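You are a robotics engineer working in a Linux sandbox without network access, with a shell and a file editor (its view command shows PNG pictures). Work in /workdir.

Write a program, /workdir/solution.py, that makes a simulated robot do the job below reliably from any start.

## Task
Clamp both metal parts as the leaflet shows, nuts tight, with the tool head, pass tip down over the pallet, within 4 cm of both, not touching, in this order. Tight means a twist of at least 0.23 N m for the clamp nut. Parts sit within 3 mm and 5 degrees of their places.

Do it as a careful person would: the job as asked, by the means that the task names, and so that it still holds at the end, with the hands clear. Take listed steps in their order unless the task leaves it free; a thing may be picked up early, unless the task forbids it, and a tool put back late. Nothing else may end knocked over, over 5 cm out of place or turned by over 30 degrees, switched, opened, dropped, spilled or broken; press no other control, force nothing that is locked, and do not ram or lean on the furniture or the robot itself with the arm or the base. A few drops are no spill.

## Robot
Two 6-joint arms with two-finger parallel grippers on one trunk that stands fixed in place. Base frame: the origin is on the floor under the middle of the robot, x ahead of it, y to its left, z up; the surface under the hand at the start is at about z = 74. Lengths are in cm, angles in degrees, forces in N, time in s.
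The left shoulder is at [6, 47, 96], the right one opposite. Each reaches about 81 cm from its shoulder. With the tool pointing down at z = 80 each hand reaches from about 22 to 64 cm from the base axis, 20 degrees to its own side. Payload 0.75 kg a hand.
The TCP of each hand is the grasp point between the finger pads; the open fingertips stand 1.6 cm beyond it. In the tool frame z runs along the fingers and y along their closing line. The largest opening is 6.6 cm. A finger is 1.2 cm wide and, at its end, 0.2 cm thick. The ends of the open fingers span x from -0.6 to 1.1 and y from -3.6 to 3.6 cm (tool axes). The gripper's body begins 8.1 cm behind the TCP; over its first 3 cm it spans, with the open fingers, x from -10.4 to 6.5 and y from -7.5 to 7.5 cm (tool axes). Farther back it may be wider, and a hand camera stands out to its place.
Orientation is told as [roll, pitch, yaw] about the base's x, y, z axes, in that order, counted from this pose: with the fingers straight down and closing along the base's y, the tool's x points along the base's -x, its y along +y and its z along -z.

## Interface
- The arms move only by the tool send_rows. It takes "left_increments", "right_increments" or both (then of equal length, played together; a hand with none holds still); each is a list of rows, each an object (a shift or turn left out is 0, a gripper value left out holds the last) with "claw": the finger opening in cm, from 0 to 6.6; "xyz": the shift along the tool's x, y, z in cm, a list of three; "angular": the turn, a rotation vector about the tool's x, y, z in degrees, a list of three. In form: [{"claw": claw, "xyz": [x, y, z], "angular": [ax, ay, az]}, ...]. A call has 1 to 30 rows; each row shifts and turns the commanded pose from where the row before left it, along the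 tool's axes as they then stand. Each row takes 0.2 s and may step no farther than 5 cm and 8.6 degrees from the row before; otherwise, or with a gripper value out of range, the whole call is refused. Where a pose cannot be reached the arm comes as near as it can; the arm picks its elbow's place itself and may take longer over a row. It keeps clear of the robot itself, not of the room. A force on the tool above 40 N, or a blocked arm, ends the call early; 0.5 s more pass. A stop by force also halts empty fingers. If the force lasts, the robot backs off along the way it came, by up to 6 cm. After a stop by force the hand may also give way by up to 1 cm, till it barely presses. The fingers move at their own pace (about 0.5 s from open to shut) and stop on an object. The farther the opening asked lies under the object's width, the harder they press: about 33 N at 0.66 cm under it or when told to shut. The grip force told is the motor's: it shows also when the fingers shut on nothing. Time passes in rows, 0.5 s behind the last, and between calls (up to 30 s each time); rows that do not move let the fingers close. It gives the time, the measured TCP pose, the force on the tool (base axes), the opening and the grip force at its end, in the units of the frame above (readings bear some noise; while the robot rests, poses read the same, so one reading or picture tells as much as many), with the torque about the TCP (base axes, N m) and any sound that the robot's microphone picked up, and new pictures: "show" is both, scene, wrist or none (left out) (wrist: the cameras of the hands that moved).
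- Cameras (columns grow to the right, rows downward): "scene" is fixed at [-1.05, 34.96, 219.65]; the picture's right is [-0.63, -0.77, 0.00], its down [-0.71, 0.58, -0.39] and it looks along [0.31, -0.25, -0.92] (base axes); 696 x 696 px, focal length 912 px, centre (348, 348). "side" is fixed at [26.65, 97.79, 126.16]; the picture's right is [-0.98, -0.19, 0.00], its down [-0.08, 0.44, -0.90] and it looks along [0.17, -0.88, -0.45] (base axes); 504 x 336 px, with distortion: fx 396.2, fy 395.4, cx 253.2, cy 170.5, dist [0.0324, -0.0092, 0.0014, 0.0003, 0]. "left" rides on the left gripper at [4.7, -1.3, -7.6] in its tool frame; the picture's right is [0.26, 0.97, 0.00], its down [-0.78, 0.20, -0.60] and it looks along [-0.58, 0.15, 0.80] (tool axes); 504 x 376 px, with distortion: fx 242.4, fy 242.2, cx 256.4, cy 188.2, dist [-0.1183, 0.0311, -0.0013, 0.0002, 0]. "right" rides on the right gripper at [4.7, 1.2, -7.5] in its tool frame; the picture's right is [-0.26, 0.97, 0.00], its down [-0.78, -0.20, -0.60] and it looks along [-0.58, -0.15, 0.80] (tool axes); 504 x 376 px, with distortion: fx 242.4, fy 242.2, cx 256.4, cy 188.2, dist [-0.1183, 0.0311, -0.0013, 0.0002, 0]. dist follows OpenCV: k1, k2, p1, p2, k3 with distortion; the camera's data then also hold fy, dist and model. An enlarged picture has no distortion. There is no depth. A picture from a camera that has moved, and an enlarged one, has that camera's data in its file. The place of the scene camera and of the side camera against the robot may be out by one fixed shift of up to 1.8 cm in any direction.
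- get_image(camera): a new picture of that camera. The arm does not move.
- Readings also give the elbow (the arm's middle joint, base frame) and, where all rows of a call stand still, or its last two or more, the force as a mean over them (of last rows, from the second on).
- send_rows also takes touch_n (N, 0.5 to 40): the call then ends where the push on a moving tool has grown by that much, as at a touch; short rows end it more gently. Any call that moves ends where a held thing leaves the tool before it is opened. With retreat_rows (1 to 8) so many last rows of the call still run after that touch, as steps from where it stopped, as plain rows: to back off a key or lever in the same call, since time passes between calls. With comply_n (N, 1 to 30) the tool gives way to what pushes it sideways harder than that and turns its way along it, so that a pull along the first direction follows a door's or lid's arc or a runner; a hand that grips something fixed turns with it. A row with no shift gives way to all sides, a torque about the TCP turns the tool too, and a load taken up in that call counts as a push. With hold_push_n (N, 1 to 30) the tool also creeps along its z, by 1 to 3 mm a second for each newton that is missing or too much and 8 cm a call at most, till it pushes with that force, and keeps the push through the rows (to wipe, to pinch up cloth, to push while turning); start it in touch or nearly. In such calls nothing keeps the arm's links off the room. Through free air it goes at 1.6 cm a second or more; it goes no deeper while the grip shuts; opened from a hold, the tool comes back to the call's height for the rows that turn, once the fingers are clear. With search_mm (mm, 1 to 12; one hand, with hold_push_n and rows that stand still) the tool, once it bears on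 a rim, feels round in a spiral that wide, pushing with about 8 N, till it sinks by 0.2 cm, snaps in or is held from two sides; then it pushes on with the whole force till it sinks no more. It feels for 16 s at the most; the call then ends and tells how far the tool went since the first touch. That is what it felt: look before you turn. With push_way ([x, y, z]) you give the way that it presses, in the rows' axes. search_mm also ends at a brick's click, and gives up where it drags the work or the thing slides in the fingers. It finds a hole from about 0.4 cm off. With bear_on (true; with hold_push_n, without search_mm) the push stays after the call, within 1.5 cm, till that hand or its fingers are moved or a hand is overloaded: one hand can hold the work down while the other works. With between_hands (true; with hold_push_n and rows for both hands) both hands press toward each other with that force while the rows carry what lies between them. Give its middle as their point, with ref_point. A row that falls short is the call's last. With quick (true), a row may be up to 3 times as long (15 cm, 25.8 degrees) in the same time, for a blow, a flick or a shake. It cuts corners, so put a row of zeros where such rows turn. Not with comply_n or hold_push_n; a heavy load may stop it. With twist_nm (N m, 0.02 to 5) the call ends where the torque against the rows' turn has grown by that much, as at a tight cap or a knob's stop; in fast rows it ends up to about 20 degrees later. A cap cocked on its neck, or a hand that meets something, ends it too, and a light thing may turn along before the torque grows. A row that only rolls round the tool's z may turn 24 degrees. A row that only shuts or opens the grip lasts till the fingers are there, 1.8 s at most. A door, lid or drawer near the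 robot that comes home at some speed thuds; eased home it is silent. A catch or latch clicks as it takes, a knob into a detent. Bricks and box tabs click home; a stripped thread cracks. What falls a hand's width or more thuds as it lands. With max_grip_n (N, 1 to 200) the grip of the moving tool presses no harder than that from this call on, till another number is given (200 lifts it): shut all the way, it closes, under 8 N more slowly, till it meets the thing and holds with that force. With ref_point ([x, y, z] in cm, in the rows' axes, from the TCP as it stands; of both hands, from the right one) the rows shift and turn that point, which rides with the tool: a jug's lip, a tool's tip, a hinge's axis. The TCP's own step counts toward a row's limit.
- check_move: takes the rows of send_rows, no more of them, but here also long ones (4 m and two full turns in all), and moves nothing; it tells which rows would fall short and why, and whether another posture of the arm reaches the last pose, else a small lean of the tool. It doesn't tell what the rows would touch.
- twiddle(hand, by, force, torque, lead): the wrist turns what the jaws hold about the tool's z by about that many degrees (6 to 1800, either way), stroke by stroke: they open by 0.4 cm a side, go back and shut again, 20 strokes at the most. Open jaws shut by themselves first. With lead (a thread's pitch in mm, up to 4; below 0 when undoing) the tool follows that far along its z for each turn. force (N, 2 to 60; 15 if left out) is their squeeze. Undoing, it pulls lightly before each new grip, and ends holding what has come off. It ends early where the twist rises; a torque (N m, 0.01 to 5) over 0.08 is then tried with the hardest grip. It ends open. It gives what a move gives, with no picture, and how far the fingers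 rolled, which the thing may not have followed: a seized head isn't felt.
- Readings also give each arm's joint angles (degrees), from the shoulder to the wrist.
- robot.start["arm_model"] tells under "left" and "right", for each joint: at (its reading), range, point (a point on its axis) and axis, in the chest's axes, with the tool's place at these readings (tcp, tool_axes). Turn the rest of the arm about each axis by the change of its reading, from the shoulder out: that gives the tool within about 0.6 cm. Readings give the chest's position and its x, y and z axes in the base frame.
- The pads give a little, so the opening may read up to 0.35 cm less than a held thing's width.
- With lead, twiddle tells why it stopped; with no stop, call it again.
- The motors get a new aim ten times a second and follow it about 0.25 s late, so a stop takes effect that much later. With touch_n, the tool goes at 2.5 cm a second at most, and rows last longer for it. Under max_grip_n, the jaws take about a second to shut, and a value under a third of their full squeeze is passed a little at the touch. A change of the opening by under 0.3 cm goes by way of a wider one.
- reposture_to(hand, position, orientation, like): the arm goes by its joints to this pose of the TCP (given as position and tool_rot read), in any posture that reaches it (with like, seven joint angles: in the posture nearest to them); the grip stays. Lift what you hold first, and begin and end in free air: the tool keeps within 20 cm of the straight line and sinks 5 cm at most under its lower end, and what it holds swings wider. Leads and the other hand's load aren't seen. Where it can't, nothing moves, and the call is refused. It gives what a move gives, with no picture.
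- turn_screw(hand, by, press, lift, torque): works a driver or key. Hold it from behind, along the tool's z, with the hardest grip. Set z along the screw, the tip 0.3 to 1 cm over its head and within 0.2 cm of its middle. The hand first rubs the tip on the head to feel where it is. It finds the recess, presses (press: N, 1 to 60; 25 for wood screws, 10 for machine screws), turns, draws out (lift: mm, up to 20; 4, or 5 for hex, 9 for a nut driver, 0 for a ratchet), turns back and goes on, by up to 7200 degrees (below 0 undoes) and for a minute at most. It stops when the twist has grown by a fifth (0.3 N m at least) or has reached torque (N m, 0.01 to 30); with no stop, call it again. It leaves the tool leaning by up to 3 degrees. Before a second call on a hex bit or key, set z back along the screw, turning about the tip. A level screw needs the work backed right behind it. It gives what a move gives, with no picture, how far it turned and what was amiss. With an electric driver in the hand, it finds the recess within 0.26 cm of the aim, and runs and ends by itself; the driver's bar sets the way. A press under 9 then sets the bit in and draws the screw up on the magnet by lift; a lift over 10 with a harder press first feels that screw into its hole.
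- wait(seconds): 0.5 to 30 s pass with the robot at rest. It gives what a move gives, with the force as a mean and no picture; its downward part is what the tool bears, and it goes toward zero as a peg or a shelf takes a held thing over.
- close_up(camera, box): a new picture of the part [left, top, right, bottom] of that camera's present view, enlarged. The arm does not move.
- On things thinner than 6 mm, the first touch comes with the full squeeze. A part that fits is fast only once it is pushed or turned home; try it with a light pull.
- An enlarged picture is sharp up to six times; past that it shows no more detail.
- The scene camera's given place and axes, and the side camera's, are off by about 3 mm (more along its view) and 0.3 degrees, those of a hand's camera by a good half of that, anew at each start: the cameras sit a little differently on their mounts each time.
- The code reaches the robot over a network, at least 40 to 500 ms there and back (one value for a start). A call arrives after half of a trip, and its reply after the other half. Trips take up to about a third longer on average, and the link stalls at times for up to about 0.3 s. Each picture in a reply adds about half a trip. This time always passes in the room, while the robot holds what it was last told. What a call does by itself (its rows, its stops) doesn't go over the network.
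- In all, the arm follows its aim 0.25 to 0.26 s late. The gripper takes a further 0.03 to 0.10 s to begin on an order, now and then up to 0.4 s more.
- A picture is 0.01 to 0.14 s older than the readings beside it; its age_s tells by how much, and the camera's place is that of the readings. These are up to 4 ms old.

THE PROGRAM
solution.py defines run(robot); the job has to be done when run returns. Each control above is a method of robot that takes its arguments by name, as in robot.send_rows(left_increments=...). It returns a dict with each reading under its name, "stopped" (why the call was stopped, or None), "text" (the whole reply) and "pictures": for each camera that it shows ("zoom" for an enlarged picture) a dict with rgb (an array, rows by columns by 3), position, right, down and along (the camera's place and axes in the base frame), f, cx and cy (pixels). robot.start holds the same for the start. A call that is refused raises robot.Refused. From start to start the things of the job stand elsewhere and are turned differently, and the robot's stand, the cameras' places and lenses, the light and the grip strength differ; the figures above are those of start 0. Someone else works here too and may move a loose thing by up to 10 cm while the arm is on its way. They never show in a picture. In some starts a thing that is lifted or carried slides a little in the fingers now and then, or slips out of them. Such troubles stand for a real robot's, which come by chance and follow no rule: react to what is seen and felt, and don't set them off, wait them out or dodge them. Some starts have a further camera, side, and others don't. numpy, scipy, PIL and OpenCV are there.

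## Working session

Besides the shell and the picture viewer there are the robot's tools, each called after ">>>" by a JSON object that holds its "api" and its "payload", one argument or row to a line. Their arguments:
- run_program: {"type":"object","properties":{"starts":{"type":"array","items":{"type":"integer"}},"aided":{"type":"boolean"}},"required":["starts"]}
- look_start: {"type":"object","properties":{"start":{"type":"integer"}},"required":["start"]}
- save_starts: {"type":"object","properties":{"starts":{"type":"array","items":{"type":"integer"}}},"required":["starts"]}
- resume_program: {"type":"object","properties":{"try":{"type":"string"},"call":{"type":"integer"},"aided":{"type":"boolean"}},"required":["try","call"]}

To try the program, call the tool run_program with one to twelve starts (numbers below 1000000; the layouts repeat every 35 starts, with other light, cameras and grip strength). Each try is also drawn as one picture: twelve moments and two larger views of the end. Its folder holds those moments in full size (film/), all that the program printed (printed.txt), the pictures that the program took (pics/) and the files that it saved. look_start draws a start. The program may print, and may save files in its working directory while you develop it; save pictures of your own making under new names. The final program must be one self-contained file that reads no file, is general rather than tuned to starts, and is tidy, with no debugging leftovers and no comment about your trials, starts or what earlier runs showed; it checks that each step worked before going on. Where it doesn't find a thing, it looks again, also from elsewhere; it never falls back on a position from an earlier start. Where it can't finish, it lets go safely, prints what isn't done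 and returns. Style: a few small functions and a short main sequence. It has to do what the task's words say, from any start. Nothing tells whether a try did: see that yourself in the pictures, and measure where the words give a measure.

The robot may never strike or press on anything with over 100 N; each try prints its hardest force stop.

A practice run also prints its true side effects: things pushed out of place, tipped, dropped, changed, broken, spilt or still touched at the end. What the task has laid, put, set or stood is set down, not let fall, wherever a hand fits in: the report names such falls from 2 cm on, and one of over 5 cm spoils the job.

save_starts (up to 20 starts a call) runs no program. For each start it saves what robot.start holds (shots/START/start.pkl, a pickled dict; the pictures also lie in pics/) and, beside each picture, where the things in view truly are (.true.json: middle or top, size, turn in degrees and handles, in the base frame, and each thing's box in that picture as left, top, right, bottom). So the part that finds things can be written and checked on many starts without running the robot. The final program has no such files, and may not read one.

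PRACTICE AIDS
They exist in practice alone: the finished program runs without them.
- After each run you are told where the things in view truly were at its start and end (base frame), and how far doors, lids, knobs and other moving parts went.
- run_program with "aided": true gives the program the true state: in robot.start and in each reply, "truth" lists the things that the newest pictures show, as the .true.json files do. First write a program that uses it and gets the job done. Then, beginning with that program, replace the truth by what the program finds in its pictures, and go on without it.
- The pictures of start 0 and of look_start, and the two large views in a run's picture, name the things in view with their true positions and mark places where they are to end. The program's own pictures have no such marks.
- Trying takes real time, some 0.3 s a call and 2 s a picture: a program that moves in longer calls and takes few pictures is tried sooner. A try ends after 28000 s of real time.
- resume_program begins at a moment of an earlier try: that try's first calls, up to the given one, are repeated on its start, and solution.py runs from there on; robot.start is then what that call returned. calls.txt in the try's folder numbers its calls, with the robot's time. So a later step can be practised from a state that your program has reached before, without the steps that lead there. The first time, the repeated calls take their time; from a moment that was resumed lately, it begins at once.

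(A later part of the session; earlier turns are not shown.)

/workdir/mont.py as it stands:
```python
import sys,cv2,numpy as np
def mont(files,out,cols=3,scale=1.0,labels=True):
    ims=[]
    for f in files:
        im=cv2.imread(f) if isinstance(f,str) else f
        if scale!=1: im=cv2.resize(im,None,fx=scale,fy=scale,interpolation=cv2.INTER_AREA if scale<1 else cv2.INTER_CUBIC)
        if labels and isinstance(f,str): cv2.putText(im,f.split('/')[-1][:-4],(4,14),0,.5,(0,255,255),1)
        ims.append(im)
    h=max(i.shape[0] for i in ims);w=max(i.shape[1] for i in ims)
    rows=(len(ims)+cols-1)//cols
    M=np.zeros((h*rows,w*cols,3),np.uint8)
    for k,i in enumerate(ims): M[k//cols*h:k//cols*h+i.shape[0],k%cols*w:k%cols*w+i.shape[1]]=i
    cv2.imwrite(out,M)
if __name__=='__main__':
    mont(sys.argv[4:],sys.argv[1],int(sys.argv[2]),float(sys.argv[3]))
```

View /tmp/v34.png

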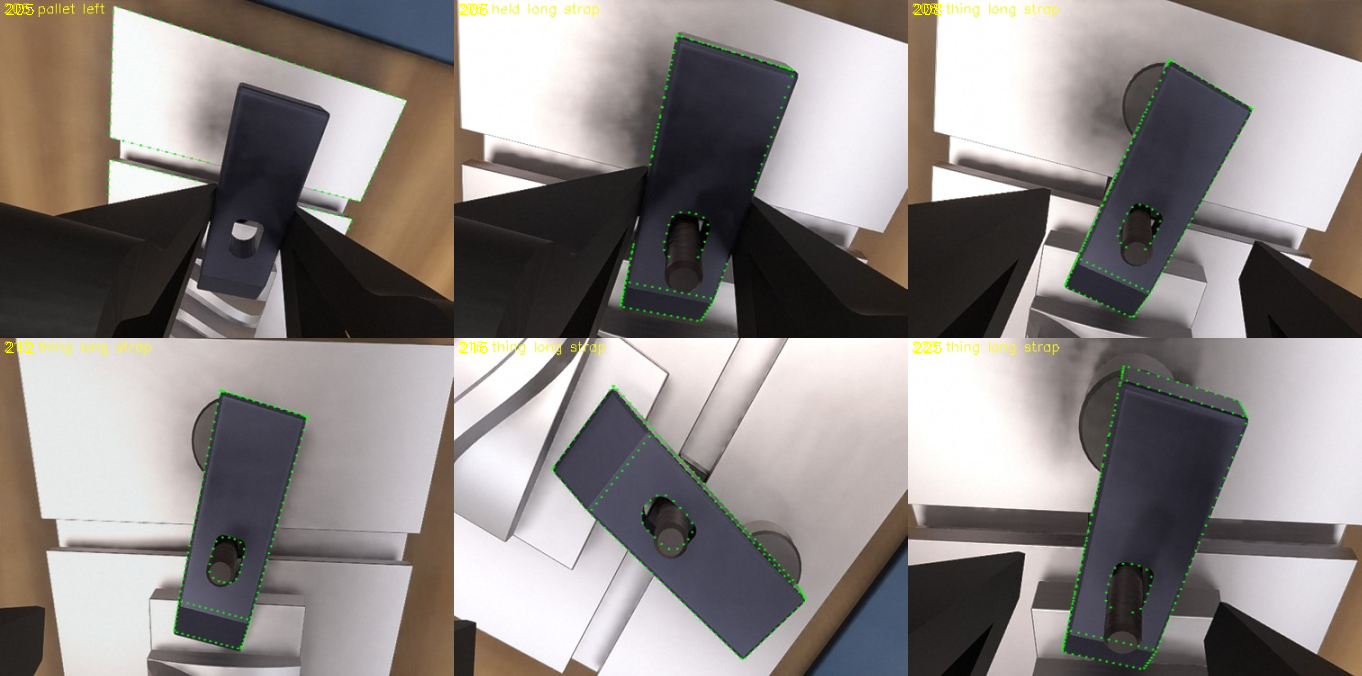

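```bash
cd /workdir; sed -n '/^\[57[0-9] /,/^\[68[0-9] /p' runs/018_start32/log.txt | grep -v "  low" | cut -c1-200 | head -70; echo; sed -n '/^\[1059 /,$p' runs/018_start33/log.txt | grep -v "  low" | cut -c1-200 | head -70
```

```text
[576 686s] held short strap 0.54 0.54 133 [-0.00  0.01 -0.02] [-0.20  0.30  0.18]  #246
[576 686s] LOWERED short strap [0.11 0.10 0.24] [-0.65  0.57 -0.09] [-3.1, -2.5, 3.0]
[579 690s] pallet right 0.87 162 [0.06 0.03 0.05] [-0.08 -0.16 -0.08] #247
[580 690s] thing short strap 0.60 175 [ 0.05  0.07 -0.06] [1.42 1.45 0.09] #248
[580 690s] thing short strap 0.40 142 [ 0.15 -0.36  0.23] [-1.88 -0.50 -0.16] #249
[580 690s] thing short strap 0.38 107 [ 0.22 -0.79  0.61] [-3.67 -0.51 -0.20] #250
[580 690s] SEATED short strap 0.60 [-0.05  0.06 -0.06] [-1.45  1.42  0.09]
[581 690s] pallet right 0.85 157 [ 0.01 -0.03 -0.04] [-0.05 -0.01 -0.04] #251
[582 690s] thing short strap 0.62 175 [ 0.06  0.07 -0.05] [1.88 1.52 0.15] #252
[582 690s] thing short strap 0.41 139 [ 0.17 -0.37  0.30] [-2.39 -0.26 -0.11] #253
[582 690s] thing short strap 0.38 104 [ 0.24 -0.79  0.66] [-3.67 -0.38 -0.17] #254
[582 690s] CENTRE -0.07
[582 690s] SAVED
[582 690s] PLAN long strap [ 29.46 -45.58  75.11] 0.51 0.54 right 8.71 None
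[584 695s] thing long strap 0.72 170 [ 0.11 -0.24 -0.50] [ 0.93 -0.88 -3.40] #255
[584 695s] thing long strap 0.72 138 [-0.58 -1.36 -0.74] [-0.44 -0.08 -3.67] #256
[586 698s] thing long strap 0.74 120 [0.04 0.02 0.02] [-0.39 -0.54  0.16] #257
[590 702s] settled [ 0.04  0.01 -0.05] [-0.43  0.12  0.17] 
[591 704s] gripped 2.39 2.40 24.60
[593 706s] held long strap 0.57 0.51 105 [ 0.23 -0.03 -0.19] [ 0.76 -1.90 -0.25] LOOSE #258
[594 709s] STOP right stopped in row 8 (right hand): the held thing left the tool; the commanded pose is now the measured one [ 36.18 -39.09  83.70]
[594 709s] TROUBLE the load slipped out
[596 711s] survey [ 36.10 -39.03  74.00] 0.41 #259
[597 711s] blob [ 53.72 -36.15  74.00] 0.59 #260
[598 711s] blob [ 50.03 -34.84  74.80] 3.89 #261
[599 711s] blob [ 37.10 -49.56  74.00] 1.44 clamp nut [ 37.02 -49.28  75.28] 0.67 #262
[600 711s] blob [ 31.33 -43.55  74.00] 1.79 dowel pin [ 31.85 -43.39  74.60] 0.28 #263
[600 711s] blob [ 31.33 -43.55  74.00] 1.79 #264
[602 719s] survey [ 36.10 -28.03  74.00] 0.21 #265
[603 719s] blob [ 50.88 -18.08  74.00] 0.50 clamp nut [ 52.12 -17.27  75.28] 0.67 #266
[604 719s] blob [ 49.45 -35.43  74.80] 3.33 #267
[606 725s] survey [ 36.10 -50.03  74.00]  #268
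[607 725s] blob [ 37.16 -49.22  74.00] 1.35 clamp nut [ 37.09 -49.20  75.28] 0.70 #269
[608 725s] blob [ 31.10 -43.81  74.00] 2.09 dowel pin [ 31.97 -43.35  74.68] 0.31 #270
[608 725s] blob [ 31.10 -43.81  74.00] 2.09 #271
[610 731s] survey [ 46.10 -39.03  74.00] 0.78 #272
[611 731s] blob [ 36.92 -49.52  74.00] 1.89 clamp nut [ 37.02 -49.41  75.28] 0.65 #273
[612 731s] blob [ 31.96 -43.47  74.00] 1.80 long strap [ 29.52 -44.18  75.14] 0.38 #274
[612 731s] PLAN long strap [ 29.52 -44.18  75.14] 0.38 2.70 right 6.11 None
[614 739s] thing long strap 0.59 184 [-0.43 -0.07 -1.06] [ 6.17  0.97 -0.29] #275
[614 739s] thing long strap 0.71 187 [-0.34 -0.02 -0.80] [ 8.09 -6.83  0.86] #276
[614 739s] FACE True
[614 739s] PLAN long strap [ 29.12 -44.29  74.87] 0.38 2.61 right 6.13 None
[616 740s] thing long strap 0.71 171 [-0.05 -0.09 -0.68] [-0.53 -0.85  0.14] #277
[616 740s] thing long strap 0.70 184 [-0.13 -0.12 -0.80] [-1.48  2.93 -0.22] #278
[616 740s] FACE True
[618 743s] thing long strap 0.67 171 [-0.02 -0.07  0.07] [ 0.23  0.65 -0.08] #279
[621 746s] STOP right stopped in row 2 (right hand): the force on the tool passed its limit at 48 N (the readings are from after the [ 29.52 -44.31  76.61]
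[622 747s] settled [ 0.06 -0.01  0.53] [ 0.11 -0.34  0.46] 
[622 747s] TROUBLE the hand does not get at the long strap
[625 751s] survey [ 29.04 -44.45  74.00]  #280
[626 751s] blob [ 37.20 -49.26  74.00] 1.44 clamp nut [ 36.96 -49.14  75.28] 0.67 #281
[627 751s] blob [ 24.98 -33.58  74.80] 3.53 long strap [ 24.64 -32.00  76.31] 0.55 #282
[627 751s] blob [ 24.98 -33.58  74.80] 3.53 #283
[628 751s] blob [ 29.09 -43.98  74.00] 3.59 long strap [ 29.10 -44.02  74.79] 0.54 #284
[628 751s] PLAN long strap [ 24.64 -32.00  76.31] 0.55 14.49 right 14.86 [ 25.22 -16.72  74.97]
[630 760s] thing long strap 0.77 175 [-0.06 -1.46  0.00] [ 0.36  0.58 -0.04] #285
[630 760s] PLAN long strap [ 24.58 -33.45  76.29] 0.55 14.56 right 15.32 [ 25.22 -16.72  74.97]
[632 764s] thing long strap 0.75 175 [ 0.03 -0.03  0.01] [ 3.42  0.45 -0.33] #286
[634 766s] thing long strap 0.75 175 [-0.09 -0.05 -0.36] [ 0.20 -1.57 -0.08] #287
[637 770s] settled [ 0.05 -0.00 -0.02] [0.10 0.19 0.09] 
[638 771s] gripped 0.00 1.20 19.30
[639 773s] TROUBLE the fingers missed the long strap
[639 773s] PLAN long strap [ 29.10 -44.02  74.79] 0.54 3.65 right 11.00 None
[643 783s] thing long strap 0.69 184 [-0.20  0.06 -0.78] [5.26 5.59 0.54] #288
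[643 783s] thing long strap 0.59 187 [-0.27  0.02 -0.63] [ 3.91 10.25  1.00] #289
[643 783s] FACE True
[645 786s] thing long strap 0.67 176 [ 0.04 -0.04  0.06] [ 1.55 -1.84 -0.37] #290
[648 789s] STOP right stopped in row 2 (right hand): the force on the tool passed its limit at 51 N (the readings are from after the [ 30.61 -44.15  76.15]
[649 790s] STOP right stopped in row 2 (right hand): the force on the tool passed its limit at 49 N (the readings are from after the [ 30.61 -44.16  76.15]

[1059 1691s] thing tool head 0.71 187 [ 1.26 -0.65  0.02] [-0.05 -0.03  0.86] #355
[1059 1691s] SAVED
[1059 1691s] HOME [-24.97  -6.05   2.35] 158.08 2.00
[1059 1691s] PLAN tool head [27.22 -4.94 76.35] 1.04 2.00 right 9.14 None
[1062 1702s] thing tool head 0.54 209 [-0.24 -0.12 -0.30] [ 0.62 -0.41  0.16] #356
[1064 1704s] thing tool head 0.48 179 [-0.02  0.12 -0.03] [-1.06  0.63 -1.18] #357
[1068 1710s] settled [ 0.08 -0.01  0.47] [ 0.17  0.40 -0.84] TOUCH
[1068 1710s] TROUBLE the hand does not get at the tool head
[1070 1712s] survey [27.08 -5.01 74.00] 0.04 #358
[1071 1712s] blob [35.30 -3.86 74.00] 3.31 #359
[1072 1712s] blob [14.34 -2.23 74.00] 3.96 #360
[1073 1712s] blob [17.89 -2.52 74.00] 5.68 long strap [17.54 -5.90 74.98] 0.26 #361
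[1073 1712s] blob [17.89 -2.52 74.00] 5.68 #362
[1074 1712s] blob [27.27 -4.40 74.00] 7.09 #363
[1074 1712s] PLAN tool head [ 21.57 -14.87  76.17] 0.04 6.70 right 28.97 None
[1076 1722s] thing tool head 0.15 212 [0.87 0.44 0.27] [-2.75 -0.41  5.95] #364
[1076 1722s] TROUBLE the tool head is not where it was
[1078 1726s] survey [ 21.57 -14.87  74.00] 0.43 #365
[1079 1726s] blob [ 6.67 -5.55 74.00] 9.74 short strap [ 17.58 -10.85  75.01] 0.32 #366
[1080 1726s] blob [24.83 -7.48 74.00] 4.19 #367
[1081 1726s] blob [ 17.87 -11.04  74.00] 12.95 #368
[1081 1726s] PLAN tool head [26.81 -5.09 76.44] 0.43 3.60 right 10.17 None
[1083 1736s] thing tool head 0.27 152 [-0.69 -1.36  1.55] [-7.26  5.34 -3.13] #369
[1083 1736s] TROUBLE the tool head is not where it was
[1085 1738s] survey [26.81 -5.09 74.00] 0.04 #370
[1086 1738s] blob [34.53 -3.81 74.00] 2.53 #371
[1087 1738s] blob [13.90 -0.91 74.00] 5.36 #372
[1088 1738s] blob [17.94 -3.03 74.00] 5.71 long strap [17.55 -6.23 74.94] 0.31 #373
[1088 1738s] blob [17.94 -3.03 74.00] 5.71 #374
[1089 1738s] blob [27.15 -4.62 74.00] 7.38 clamp nut [25.54 -7.15 75.40] 0.25 #375
[1089 1738s] blob [27.15 -4.62 74.00] 7.38 #376
[1089 1738s] PLAN tool head [ 21.38 -15.60  76.21] 0.04 8.07 right 30.30 None
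[1092 1755s] thing tool head 0.13 150 [0.27 1.64 0.36] [ 1.52 -0.79 -2.78] #377
[1092 1755s] TROUBLE the tool head is not where it was
[1095 1764s] survey [ 21.38 -15.60  74.00] 0.40 #378
[1096 1764s] blob [15.01 -6.79 74.00] 0.51 #379
[1097 1764s] blob [15.62 -7.48 74.00] 0.43 long strap [18.06 -8.44 74.96] 0.26 #380
[1098 1764s] blob [24.58 -7.97 74.00] 3.69 #381
[1098 1764s] PLAN tool head [26.83 -5.11 76.21] 0.40 5.40 right 16.24 None
[1101 1780s] thing tool head 0.30 192 [ 1.21  0.46 -1.03] [ 1.85  1.42 -0.31] #382
[1101 1780s] TROUBLE the tool head is not where it was
[1103 1787s] survey [26.83 -5.11 74.00] 0.04 #383
[1104 1787s] blob [34.74 -3.86 74.00] 2.77 #384
[1105 1787s] blob [13.79 -0.81 74.00] 5.46 #385
[1106 1787s] blob [17.88 -2.95 74.00] 5.76 long strap [17.50 -3.61 74.95] 0.27 #386
[1106 1787s] blob [17.88 -2.95 74.00] 5.76 #387
[1107 1787s] blob [27.13 -4.61 74.00] 7.38 long strap [17.55 -5.58 75.05] 0.32 #388
[1107 1787s] blob [27.13 -4.61 74.00] 7.38 long strap [26.62 -5.39 74.98] 0.25 #389
[1107 1787s] blob [27.13 -4.61 74.00] 7.38 #390
[1107 1787s] PLAN tool head [ 21.72 -15.00  76.19] 0.04 9.73 right 30.02 None
[1109 1800s] thing tool head 0.12 221 [ 0.93  0.13 -0.03] [-2.68  0.38  4.14] #391
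[1109 1800s] TROUBLE the tool head is not where it was
[1111 1804s] survey [ 21.72 -15.00  74.00] 0.42 #392
[1112 1804s] blob [15.82 -9.21 74.00] 0.51 long strap [ 17.57 -10.05  75.01] 0.32 #393
[1113 1804s] blob [25.07 -6.97 74.00] 3.80 #394
[1114 1804s] blob [ 23.33 -10.93  74.00] 0.41 #395
[1114 1804s] PLAN tool head [26.85 -4.93 76.15] 0.42 6.39 right 9.75 None
[1116 1814s] thing tool head 0.52 189 [ 0.31 -0.21  0.77] [-5.21  2.92  1.66] #396
[1118 1816s] thing tool head 0.52 176 [-0.01  0.00 -0.01] [ 0.31 -0.17 -0.18] #397
[1121 1820s] settled [ 0.02  0.02 -0.13] [ 0.14 -0.50 -0.10] 
[1122 1822s] gripped 4.47 4.60 33.10
[1124 1824s] held tool head 0.65 0.65 161 [ 0.01 -0.01 -0.05] [-0.02 -0.54  0.08]  #398
[1130 1856s] held tool head 0.68 0.68 161 [0.00 0.02 0.01] [ 0.01 -0.18 -0.01]  #399
[1132 1858s] held tool head 0.70 0.70 161 [ 0.00  0.00 -0.01] [-0.00  0.09  0.02]  #400
[1136 1862s] down [0.06 0.07 0.02] [-0.06 -0.94 -0.19]
[1140 1867s] thing tool head 0.58 173 [-0.18 -0.19 -0.40] [-1.56  0.41  0.58] #401
[1141 1872s] cpu 199.95
```

```bash
cd /workdir; grep -B1 "does not get at" runs/018_start*/log.txt runs/016_start*/log.txt | grep settled | cut -c1-150; echo; for f in runs/018_start*/log.txt; do echo $f $(grep -E "SEATED (long|short)" $f | sed -E 's/.*\] \[.* (-?[0-9.]+)\]$/\1/' | tr '\n' ' '); done; grep "PLAN tread" runs/018_start*/log.txt | cut -c1-150
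```

```text
runs/018_start32/log.txt-[622 747s] settled [ 0.06 -0.01  0.53] [ 0.11 -0.34  0.46] 
runs/018_start32/log.txt-[649 790s] settled [ 0.07 -0.18  0.66] [ 0.19 -0.77 -0.79] 
runs/018_start33/log.txt-[1068 1710s] settled [ 0.08 -0.01  0.47] [ 0.17  0.40 -0.84] TOUCH
runs/018_start34/log.txt-[504 841s] settled [-0.14  0.14 -0.43] [0.42 0.44 0.05] 
runs/018_start34/log.txt-[1139 1729s] settled [ 0.41 -0.02  0.92] [ 0.22 -0.93  0.34] TOUCH
runs/018_start59/log.txt-[195 291s] settled [-0.06 -0.15 -0.51] [0.15 0.55 0.05] 
runs/018_start59/log.txt-[208 308s] settled [ 0.02 -0.09 -0.47] [-0.12  0.00  0.02] 
runs/018_start62/log.txt-[480 737s] settled [-0.14  0.15 -0.49] [ 0.22  0.39 -0.10] 
runs/018_start64/log.txt-[1222 1763s] settled [-0.08 -0.22 -0.39] [-0.37  0.22  0.17] 
runs/016_start20/log.txt-[764 1047s] settled [-0.25  0.33 -0.40] [ 1.16  0.87 -0.33] 
runs/016_start25/log.txt-[504 680s] settled [0.46 0.20 1.74] [ 0.17 -0.62  0.02] TOUCH
runs/016_start26/log.txt-[176 245s] settled [-0.22 -0.16 -0.39] [-0.39  0.16 -0.06] 
runs/016_start29/log.txt-[1058 1597s] settled [-0.04 -0.07 -0.64] [ 0.06  0.32 -0.05] 
runs/016_start31/log.txt-[722 852s] settled [0.08 0.14 0.68] [-0.04 -0.39 -0.86] TOUCH

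runs/018_start32/log.txt -2.50 0.09 0.83
runs/018_start33/log.txt -0.10 -0.35 -2.33
runs/018_start34/log.txt -12.59 -12.31 -12.18
runs/018_start39/log.txt 0.24 0.81 -0.41
runs/018_start41/log.txt -0.49 0.42 0.51
runs/018_start55/log.txt -0.40 -0.24 1.23
runs/018_start57/log.txt -0.51 0.06 -0.14
runs/018_start59/log.txt -0.53 1.10 0.00
runs/018_start61/log.txt
runs/018_start62/log.txt 0.32 -0.58 0.44
runs/018_start63/log.txt -0.29 0.90 -0.18
runs/018_start64/log.txt -4.14 -0.84 -0.11
runs/018_start32/log.txt:[244 287s] PLAN tread insert [40.17 31.95 76.66] 0.65 0.18 left 0.18 None
runs/018_start33/log.txt:[223 290s] PLAN tread insert [41.72 34.60 76.70] 0.61 0.13 left 0.43 None
runs/018_start34/log.txt:[222 365s] PLAN tread insert [37.30 36.07 76.66] 0.67 1.27 left 22.72 None
runs/018_start39/log.txt:[203 306s] PLAN tread insert [39.71 46.68 76.67] 0.61 0.20 left 0.21 None
runs/018_start41/log.txt:[223 314s] PLAN tread insert [40.19 31.13 76.66] 0.63 4.83 left 29.84 None
runs/018_start55/log.txt:[211 304s] PLAN tread insert [36.89 48.64 76.44] 0.65 0.80 left 3.52 None
runs/018_start57/log.txt:[219 301s] PLAN tread insert [41.12 39.53 76.73] 0.74 0.37 left 7.20 None
runs/018_start59/log.txt:[270 426s] PLAN tread insert [42.39 39.80 76.46] 0.66 10.78 left 4.31 [31.50  5.00 74.00]
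runs/018_start59/log.txt:[294 468s] PLAN tread insert [31.52  5.01 75.87] 0.66 7.57 right 29.89 None
runs/018_start61/log.txt:[317 439s] PLAN tread insert [48.83 33.20 76.67] 0.65 inf left 52.62 None
runs/018_start61/log.txt:[321 444s] PLAN tread insert [49.11 33.28 76.69] 0.71 inf left 52.55 None
runs/018_start61/log.txt:[325 448s] PLAN tread insert [49.12 33.28 76.68] 0.71 inf left 52.51 None
runs/018_start61/log.txt:[329 451s] PLAN tread insert [49.08 33.30 76.68] 0.75 inf left 52.52 None
runs/018_start61/log.txt:[333 454s] PLAN tread insert [49.11 33.29 76.69] 0.74 inf left 52.45 None
runs/018_start61/log.txt:[337 457s] PLAN tread insert [49.12 33.31 76.69] 0.73 inf left 52.56 None
runs/018_start61/log.txt:[341 460s] PLAN tread insert [49.11 33.32 76.68] 0.72 inf left 52.50 None
runs/018_start61/log.txt:[345 464s] PLAN tread insert [49.12 33.30 76.69] 0.73 inf left 52.55 None
runs/018_start61/log.txt:[349 467s] PLAN tread insert [49.10 33.30 76.67] 0.73 inf left 52.50 None
runs/018_start61/log.txt:[352 470s] PLAN tread insert [49.11 33.32 76.69] 0.74 inf left 52.85 None
runs/018_start61/log.txt:[356 472s] PLAN tread insert [49.10 33.29 76.68] 0.74 inf left 52.49 None
runs/018_start61/log.txt:[360 475s] PLAN tread insert [49.11 33.29 76.69] 0.74 inf left 52.89 None
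runs/018_start61/log.txt:[364 478s] PLAN tread insert [49.11 33.31 76.69] 0.71 inf left 52.74 None
runs/018_start61/log.txt:[368 481s] PLAN tread insert [49.11 33.28 76.69] 0.73 inf left 53.11 None
runs/018_start61/log.txt:[372 483s] PLAN tread insert [49.11 33.29 76.68] 0.74 inf left 53.97 None
runs/018_start61/log.txt:[376 486s] PLAN tread insert [49.11 33.30 76.68] 0.73 inf left 53.01 None
runs/018_start62/log.txt:[324 478s] PLAN tread insert [40.32 38.75 76.60] 0.68 2.57 left 26.81 None
runs/018_start63/log.txt:[215 241s] PLAN tread insert [41.73 36.27 76.67] 0.66 0.20 left 0.15 None
runs/018_start64/log.txt:[317 348s] PLAN tread insert [49.65 36.78 76.70] 0.72 8.54 left 29.78 None
```

```bash
cd /workdir; python3 mont.py /tmp/v33.png 4 0.68 runs/018_start33/dbg/{355,356,357,358,363,364,369,382,395,396,397,398}.jpg; python3 mont.py /tmp/v32.png 4 0.68 runs/018_start32/dbg/{255,257,258,259,276,279,280,282,285,287,288,290}.jpg
```

```text
(no output)
```

View /tmp/v33.png

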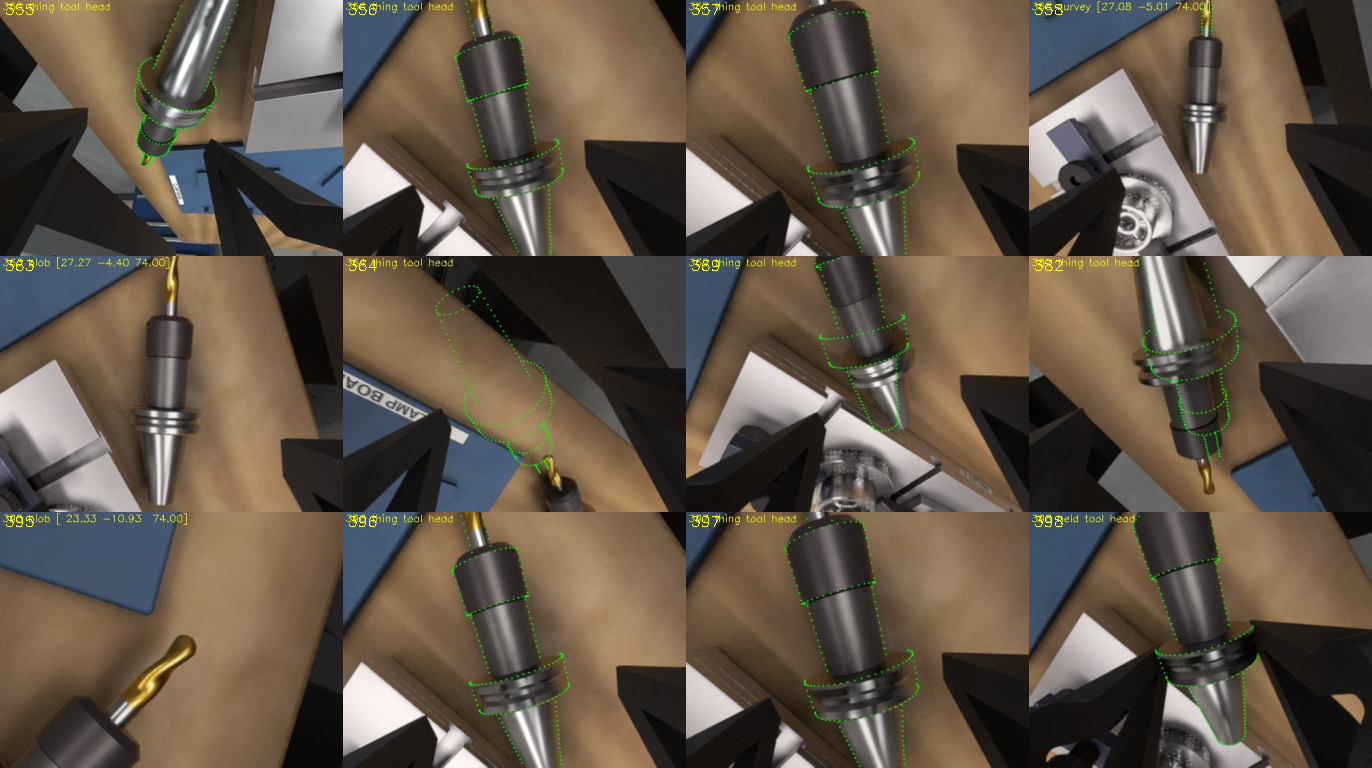

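View /tmp/v32.png

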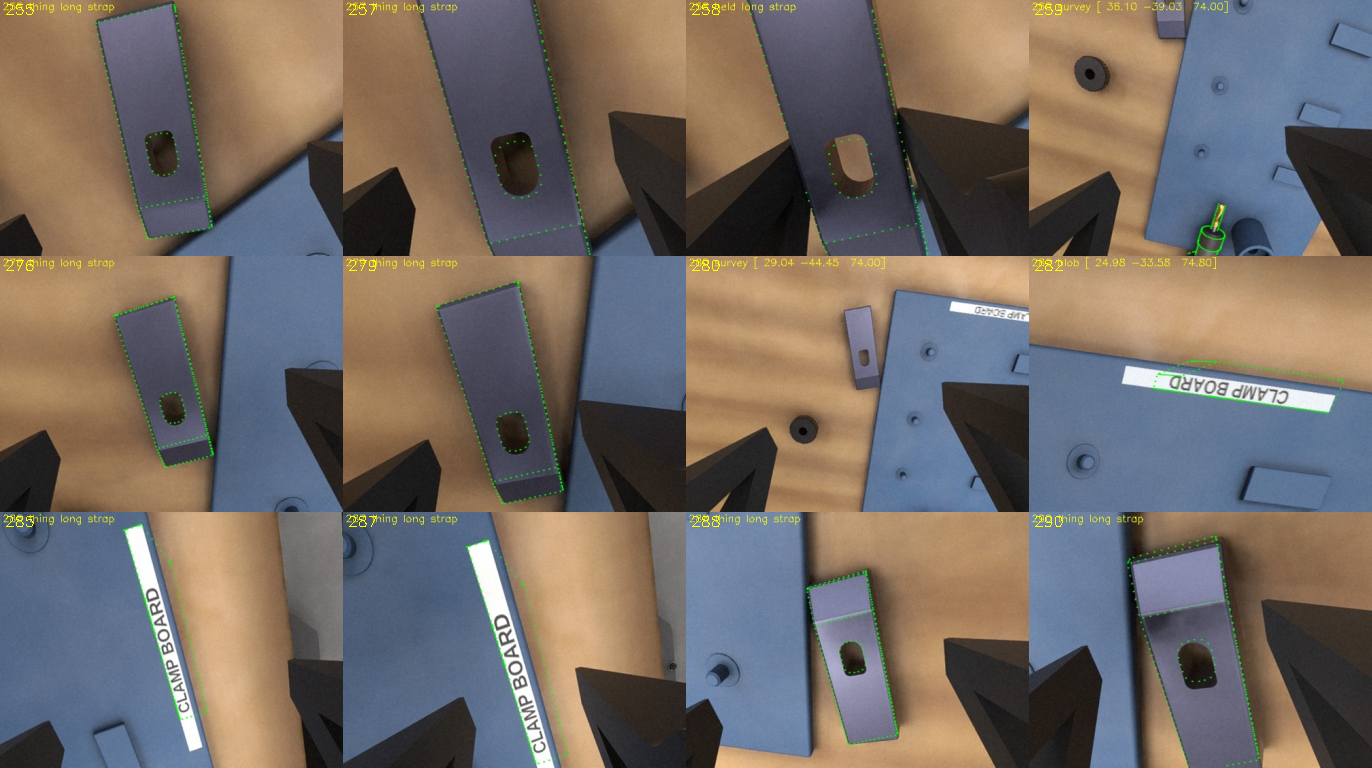

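```bash
cd /workdir; cat src/j_survey.py
```

```text
# ---------------------------------------------------------------- finding the boards, the leaflet and the things

WOOD, BLUE = np.array([0.55, 0.04]), np.array([-0.38, -0.015])
SURE, LIKELY = 0.58, 0.25


def colours(view):
    """Masks of the table's wood, of the boards' blue and of the cutter's gold."""
    tones = cv2.GaussianBlur(view.tones, (0, 0), 0.8)
    light, hue = tones[..., 0], tones[..., 1:]
    casts = [(hue - plain)[np.abs(hue[..., 0] - plain[0]) < 0.16] for plain in (WOOD, BLUE)]
    warm, green = np.moveaxis(hue - np.median(np.vstack([*casts, np.zeros((2000, 2))]), 0), -1, 0)
    wood = (np.abs(warm - 0.58) < 0.3) & (np.abs(green - 0.2 * warm + 0.07) < 0.06)
    blue = (warm < -0.2) & (np.abs(green + 0.01) < 0.04)
    light = light - np.median(np.r_[light[wood | blue], 4.8])
    return wood & (light > -0.95), blue & (light > -0.95), (warm > 0.93) & (green > 0.15) & (light > -0.6)


def chart_ground(views):
    """For each point of GRID: how many views show it as wood, as blue, and at all."""
    counts = np.zeros((3, *GRID.shape[:2]))
    for view in views:
        masks = np.dstack([*colours(view)[:2], np.ones(view.rgb.shape[:2])]).astype(np.float32)
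        kinds, seen = view.chart(masks, GRID)
        counts += np.moveaxis(kinds, -1, 0) * (seen & (angle(GRID - view.eye, -UP) < 55))
    return counts


def learn_ground(bench, views):
    """Note where the ground is bare, and how far the table reaches."""
    wood, blue, _ = chart_ground(views)
    bench.bare |= wood + blue > 0.5
    cells = cv2.findNonZero(cv2.erode((wood > 0.5).astype(np.uint8), np.ones((3, 3))) | bench.table)
    if cells is not None:
        cv2.fillConvexPoly(bench.table, cv2.convexHull(cells), 1)


def fit_in_turn(shape, place, views):
    """Fit a fixture on the table to each of the views that show most of it, and take the mean."""
    views = sorted(views, key=lambda view: -len(view.edges(shape, place)[0]))[:4]
    fits = [fit(shape, place, [view], [0.8, 0.8, 0.3, 0.5, 0.5, 2]) for view in views]
    weights = [found.support * found.count + 0.01 for found in fits]
    x, y, _, yaw = np.average([[*spot(found.place), turn_of(found.place @ inverse(place))[2]] for found in fits], 0, weights)
    support = sum(weights) / max(sum(found.count for found in fits), 1)
    return Fit(shift(x, y, TABLE) @ turn(z=heading(axis(place, 0)) + yaw), support, 0)


def find_boards(views):
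    wood, blue, seen = chart_ground(views)
    signs = (blue - wood) / np.maximum(seen, 1) * (GRID[..., 0] < 72)
    fits = []
    for _ in BOARDS:
        slab = find_slabs(signs, GRID, (20, 30), range(0, 180, 3))[0][1]
        signs[(np.abs(apply(inverse(slab), GRID)[..., :2]) < (10, 15)).all(-1)] = -1
        slab = fit_in_turn(BOARDS[0], shift(z=-BOARD / 2) @ slab, views).place
        fits.append([max((fit_in_turn(shape, slab @ turn(z=yaw), views) for yaw in (0, 180)),
                         key=lambda found: found.support) for shape in BOARDS])
    pair = max([fits[0][0], fits[1][1]], [fits[1][0], fits[0][1]], key=lambda pair: pair[0].support + pair[1].support)
    note('boards', *(np.r_[spot(f.place)[:2], heading(axis(f.place, 0)), f.support] for f in pair), np.array([[f.support for f in r] for r in fits]).ravel())
    return [(part, found.place) for shape, found in zip(BOARDS, pair) if found.support > 0.25 for part in (PLATE, shape)]


def find_leaflet(views):
    wood, blue, seen = chart_ground(views)
    signs = np.where(wood + blue > 0.5, -1, np.minimum(seen, 1)) * (GRID[..., 0] > 50) * (np.abs(GRID[..., 1]) < 45)
    score, slab = find_slabs(signs * (1 - (GRID[..., 0] - 50) / 80), GRID, (19.3, 42), range(-15, 16, 2))[0]
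    found = fit_in_turn(LEAFLET, slab @ shift(-9.65, 0, -BOARD / 2), views)
    note('leaflet', score, spot(slab), spot(found.place), heading(axis(found.place, 0)), found.support)
    return [(LEAFLET, found.place)] if score > 0.1 else []


def unexplained(bench, view):
    """1 where something lies on the ground, -1 on the ground, and 0 off the table or behind what is known."""
    wood, blue, _ = colours(view)
    pixels = np.stack(np.meshgrid(*map(np.arange, view.size)), -1)
    on_table = on_grid(bench.table, view.on_level(pixels, TABLE))
    return np.where(wood | blue, -1, on_table.astype(np.float32)) * view.open_pixels(2)


def silhouette(view, shape, place):
    """Weights for a picture of signs: plus on the shape's top, minus round it. Its sides mirror the ground."""
    mask = view.outline(shape, place)
    whole, top = np.minimum(mask, 1), mask == 2
    size = 2 * round(0.35 * view.f / length(spot(place) - view.eye)) + 1
    rim = cv2.dilate(whole, cv2.getStructuringElement(cv2.MORPH_ELLIPSE, (size, size))) - whole
    return (0.5 * top / max(top.sum(), 1) - 0.5 * rim / max(rim.sum(), 1)).astype(np.float32)


def guesses(bench, view, signs, point):
    """For each way that a part can rest: where its silhouette lies best in the picture. Best first."""
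    small = view.scaled(9 * length(point - view.eye) / view.f)
    signs = cv2.resize(signs, tuple(small.size), interpolation=cv2.INTER_AREA)
    found = []
    for kind in PARTS:
        for place in pose(point) @ kind.lies(kind in bench.fallen):
            middle = apply(place, kind.middle)
            weights = silhouette(small.centred(middle, 24 * kind.radius + 14), kind.shape, place)
            _, score, _, pixel = cv2.minMaxLoc(cv2.filter2D(signs, -1, weights, borderType=cv2.BORDER_CONSTANT))
            level = bench.floor.level(small.on_level(pixel, middle[2]))
            found.append((score, kind, pose(small.on_level(pixel, middle[2] + level - point[2]) - middle) @ place))
    return sorted(found, key=lambda guess: -guess[0])


def likeness(view, signs, kind, found):
    """How sure it is that this fit shows such a thing, from its edges, its silhouette and how much of it shows."""
    weights = silhouette(view, kind.shape, found.place)
    cover = np.sum(weights * signs) / max(np.sum(np.abs(weights * signs)), 0.6)
    return found.support * cover * min(1, view.sees(apply(found.place, kind.points)).mean() / 0.9) ** 2


def identify(bench, view, point):
    """The part that best explains what lies near this point of the ground, or None."""
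    signs, things = unexplained(bench, view), []
    for score, kind, place in guesses(bench, view, signs, point):
        alike = sum(thing.kind is kind and abs(thing.place[2, 2] - place[2, 2]) < 0.5 for thing in things)
        if score > 0.25 and alike < (4 if kind.radius > 2.5 else 2) and len(things) < 16:
            found = fit(kind.shape, place, [view], kind.spread(place, 0.4), apply(place, kind.middle), WIDE_REACHES)
            things.append(Thing(kind, found.place, likeness=likeness(view, signs, kind, found)))
    best = max(things, key=lambda thing: thing.likeness, default=None)
    if best is None or best.likeness < LIKELY:
        return None
    ray = best.middle - view.eye
    best.place = pose(ray / ray[2] * bench.floor.settling(apply(best.place, best.kind.points))) @ best.place
    return best


def find_tool(bench, view):
    """The tool head, known by its golden cutter, or None."""
    count, _, sizes, middles = cv2.connectedComponentsWithStats(colours(view)[2].astype(np.uint8))
    cutter = middles[1 + sizes[1:, 4].argmax()] if count > 1 else view.centre
    point = view.on_level(cutter, TABLE + 2)
    scale = view.f / length(point - view.eye)
    if count < 2 or sizes[1:, 4].max() < 0.2 * scale ** 2 or not on_grid(bench.table, point):
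        return None
    starts = []
    for yaw, tilt in itertools.product(range(0, 360, 6), (90, 78)):
        turned = turn(z=yaw) @ turn(y=tilt)
        height = bench.floor.level(point + apply(turned, (0, 0, 7.5))) + 2.3 - apply(turned, (0, 0, 7))[2]
        place = pose(view.on_level(cutter, height)) @ turned @ shift(z=-1.5)
        starts += [(score, moved_in_view(view, place, pixels))
                   for score, pixels in best_shifts(TOOL.shape, place, view, round(0.9 * scale))]
    fits = [fit(TOOL.shape, place, [view], TOOL.spread(place, 0.5), apply(place, TOOL.middle), REACHES)
            for _, place in sorted(starts, key=lambda start: -start[0])[:5]]
    things = [Thing(TOOL, found.place, likeness=1.5 * found.support * view.sees(apply(found.place, TOOL.points)).mean())
              for found in fits]
    return max(things, key=lambda thing: thing.likeness, default=None)


def blobs(bench, view):
    """Points of the ground with something on them, each with the radius that this takes up."""
    shapes = cv2.morphologyEx((unexplained(bench, view) > 0).astype(np.uint8), cv2.MORPH_OPEN, np.ones((5, 5)))
    found = []
    for contour in cv2.findContours(shapes, cv2.RETR_EXTERNAL, cv2.CHAIN_APPROX_SIMPLE)[0]:
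        corners = view.on_level(contour[:, 0], TABLE + 1.5)[:, :2].astype(np.float32)
        (x, y), radius = cv2.minEnclosingCircle(corners)
        point = np.array([x, y, bench.floor.level(np.array([x, y]))])
        if cv2.contourArea(corners) > 0.3 and radius < 14 and angle(point - view.eye, -UP) < 40:
            found.append((point, radius))
    return found


def overlap(one, other):
    """Whether two things lie in each other."""
    return any(a.kind.shape.gap(apply(inverse(a.place) @ b.place, b.kind.core)).min() < 0
               for a, b in ((one, other), (other, one)))


def admit(bench, thing):
    """Put a thing on the list, unless one that was made out better lies there."""
    rivals = [other for other in bench.things
              if other.place is not None and (overlap(thing, other) or thing.kind is other.kind is TOOL)]
    if all(other.likeness < thing.likeness and not other.fitted for other in rivals):
        bench.things = [other for other in bench.things if other not in rivals] + [thing]


def forget_gone(bench, view):
    """Strike off the things in whose place the view shows bare ground."""
    signs = unexplained(bench, view)
    for thing in bench.loose():
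        if view.sees(apply(thing.place, thing.kind.points)).all():
            mask = cv2.dilate(view.outline(thing.kind.shape, thing.place), np.ones((9, 9))) > 0
            if mask.any() and signs[mask].mean() < -0.96:
                note('gone', thing.kind.name, thing.middle)
                bench.things.remove(thing)


def look_closely(bench, arm, centre, radius):
    """Make out the things round a point of the ground."""
    doubtful = [thing for thing in bench.loose() if thing.kind is not TOOL or thing.likeness < SURE]
    view = arm.look(frame(centre + UP, max(radius, 2.5) + 1.5), bench.blockers(0.1, *doubtful))
    for _ in range(3):
        thing = identify(bench, view, centre)
        note('blob', centre, radius, *((thing.kind.name, thing.middle, thing.likeness) if thing else ()), view=view, items=[(thing.kind.shape, thing.place)] if thing else [])
        if thing is None:
            return
        admit(bench, thing)
        view.blockers.append((thing.kind.shape, thing.place, 0.1))
        if not any(length((other - centre)[:2]) < radius for other, _ in blobs(bench, view)):
            return


def go_and_view(bench, arm, point, reach, twist=None):
    """Bring the open hand's camera over a point. False if it can't get there."""
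    goal = viewpoint(arm, point, reach, bench.relief(), twist)
    if goal is not None:
        take_turn(bench, arm)
        travel(arm, goal, bench.relief(), claw=OPEN)
    return goal is not None


def arm_for(bench, point):
    """The arm on a point's side, or the one that is over the middle already."""
    return max(bench.arms, key=lambda arm: point[1] * arm.sign + 8 * (arm.tool[1, 3] * arm.sign < 42))


def scan(bench, arm, point, reach=32, twist=None, hasty=False):
    """Look over the ground round a point, and closely at what lies there; in haste, not round a thing known for sure."""
    if not go_and_view(bench, arm, point, reach, twist):
        return
    past_fingers = apply(arm.tool @ arm.mount, [(-20, -24, 30), (20, -24, 30), (0, 4, 30)])
    view = arm.look(past_fingers, bench.blockers(0.1, *bench.loose()))
    learn_ground(bench, [view])
    forget_gone(bench, view)
    tool = find_tool(bench, view)
    note('survey', point, tool.likeness if tool else '', view=view, items=[(TOOL.shape, tool.place)] if tool else [])
    if tool is not None:
        admit(bench, tool)
        view.blockers += [(TOOL.shape, tool.place, 0.1)] if tool.likeness > SURE else []
    for centre, radius in blobs(bench, view):
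        if not (hasty and any(length((thing.middle - centre)[:2]) + radius < thing.kind.radius + 1
                              for thing in bench.loose() if thing.likeness > SURE)):
            look_closely(bench, arm, centre, radius)


def scan_about(bench, point, twist=None):
    scan(bench, arm_for(bench, point), np.array([*point[:2], TABLE]), 28, twist)


def scan_deck(bench, kind, x):
    """Look over a stretch of the pallet's deck for a thing of this kind. Only its edges tell it from the metal."""
    point = apply(bench.pallet, (x, 0, DECK))
    arm = arm_for(bench, point)
    if not go_and_view(bench, arm, point, 24) or not sight_pallet(bench, arm):
        return
    view, relief = arm.look(frame(point, 8.5), bench.blockers(0.1)), bench.relief()
    points = apply(bench.pallet, np.mgrid[x - 6:x + 6:0.25, -6.5:6.5:0.25, :1].reshape(3, -1).T + DECK * UP)
    moves = pose(points[np.abs(relief.over(points, relief.sure)) < 0.3] - point)
    starts = sorted((best_move(kind.shape, place, view.unblocked(), moves)
                     for place in pose(point) @ kind.lies(kind in bench.fallen)), key=lambda start: -start[0])
    fits = [fit(kind.shape, place, [view], kind.spread(place, 0.3), apply(place, kind.middle)) for _, place in starts[:8]]
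    thing = max((Thing(kind, found.place, found.support * view.sees(apply(found.place, kind.points)).mean())
                 for found in fits), key=lambda thing: thing.likeness)
    note('deck', kind.name, thing.likeness, thing.middle, view=view, items=[(kind.shape, thing.place)])
    if thing.likeness > 0.45:
        admit(bench, thing)


def learn_bench(bench):
    """Find the pallet, learn the hands on it, and find the boards and the leaflet."""
    first, views = locate_pallet(bench), []
    for arm in sorted(bench.arms, key=lambda arm: arm is not first):
        learn_hand(bench, arm)
        if arm is first:
            bench.move_pallet(arm.misreading.drop_base_offset() @ bench.pallet)
        for x, y in ((52, 4), (53, 22), (51, 42), (36, 44), (36, 26)):
            goal = viewpoint(arm, (x, y * arm.sign, TABLE), 38, bench.relief())
            if goal is not None:
                travel(arm, goal, bench.relief())
                views.append(arm.look(None, bench.blockers(0.1)))
                note('overview', x, y, view=views[-1])
    learn_ground(bench, views)
    bench.fixtures += find_boards(views) + find_leaflet(views)
    bench.floor = Relief(bench.fixtures)


def survey(bench, offset=0.0, twist=None, hasty=False):
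    """Look over all the ground in reach for loose things."""
    for arm in sorted(bench.arms, key=lambda arm: arm.tool[1, 3] * arm.sign):
        for row, y in enumerate((6, 22, 38, 54)):
            for x in (31, 44, 57, 68)[::(-1) ** row]:
                point = np.array([x + offset / 2, (y + offset) * arm.sign, TABLE])
                if x < 60 or bench.floor.over(point, bench.floor.height) > -3:
                    scan(bench, arm, point, 32, twist and twist * arm.sign, hasty)
    for thing in sorted(bench.loose(), key=lambda thing: thing.middle[1] * -arm.sign):
        if thing.likeness < 0.42 and thing in bench.things:
            scan_about(bench, thing.middle)
```

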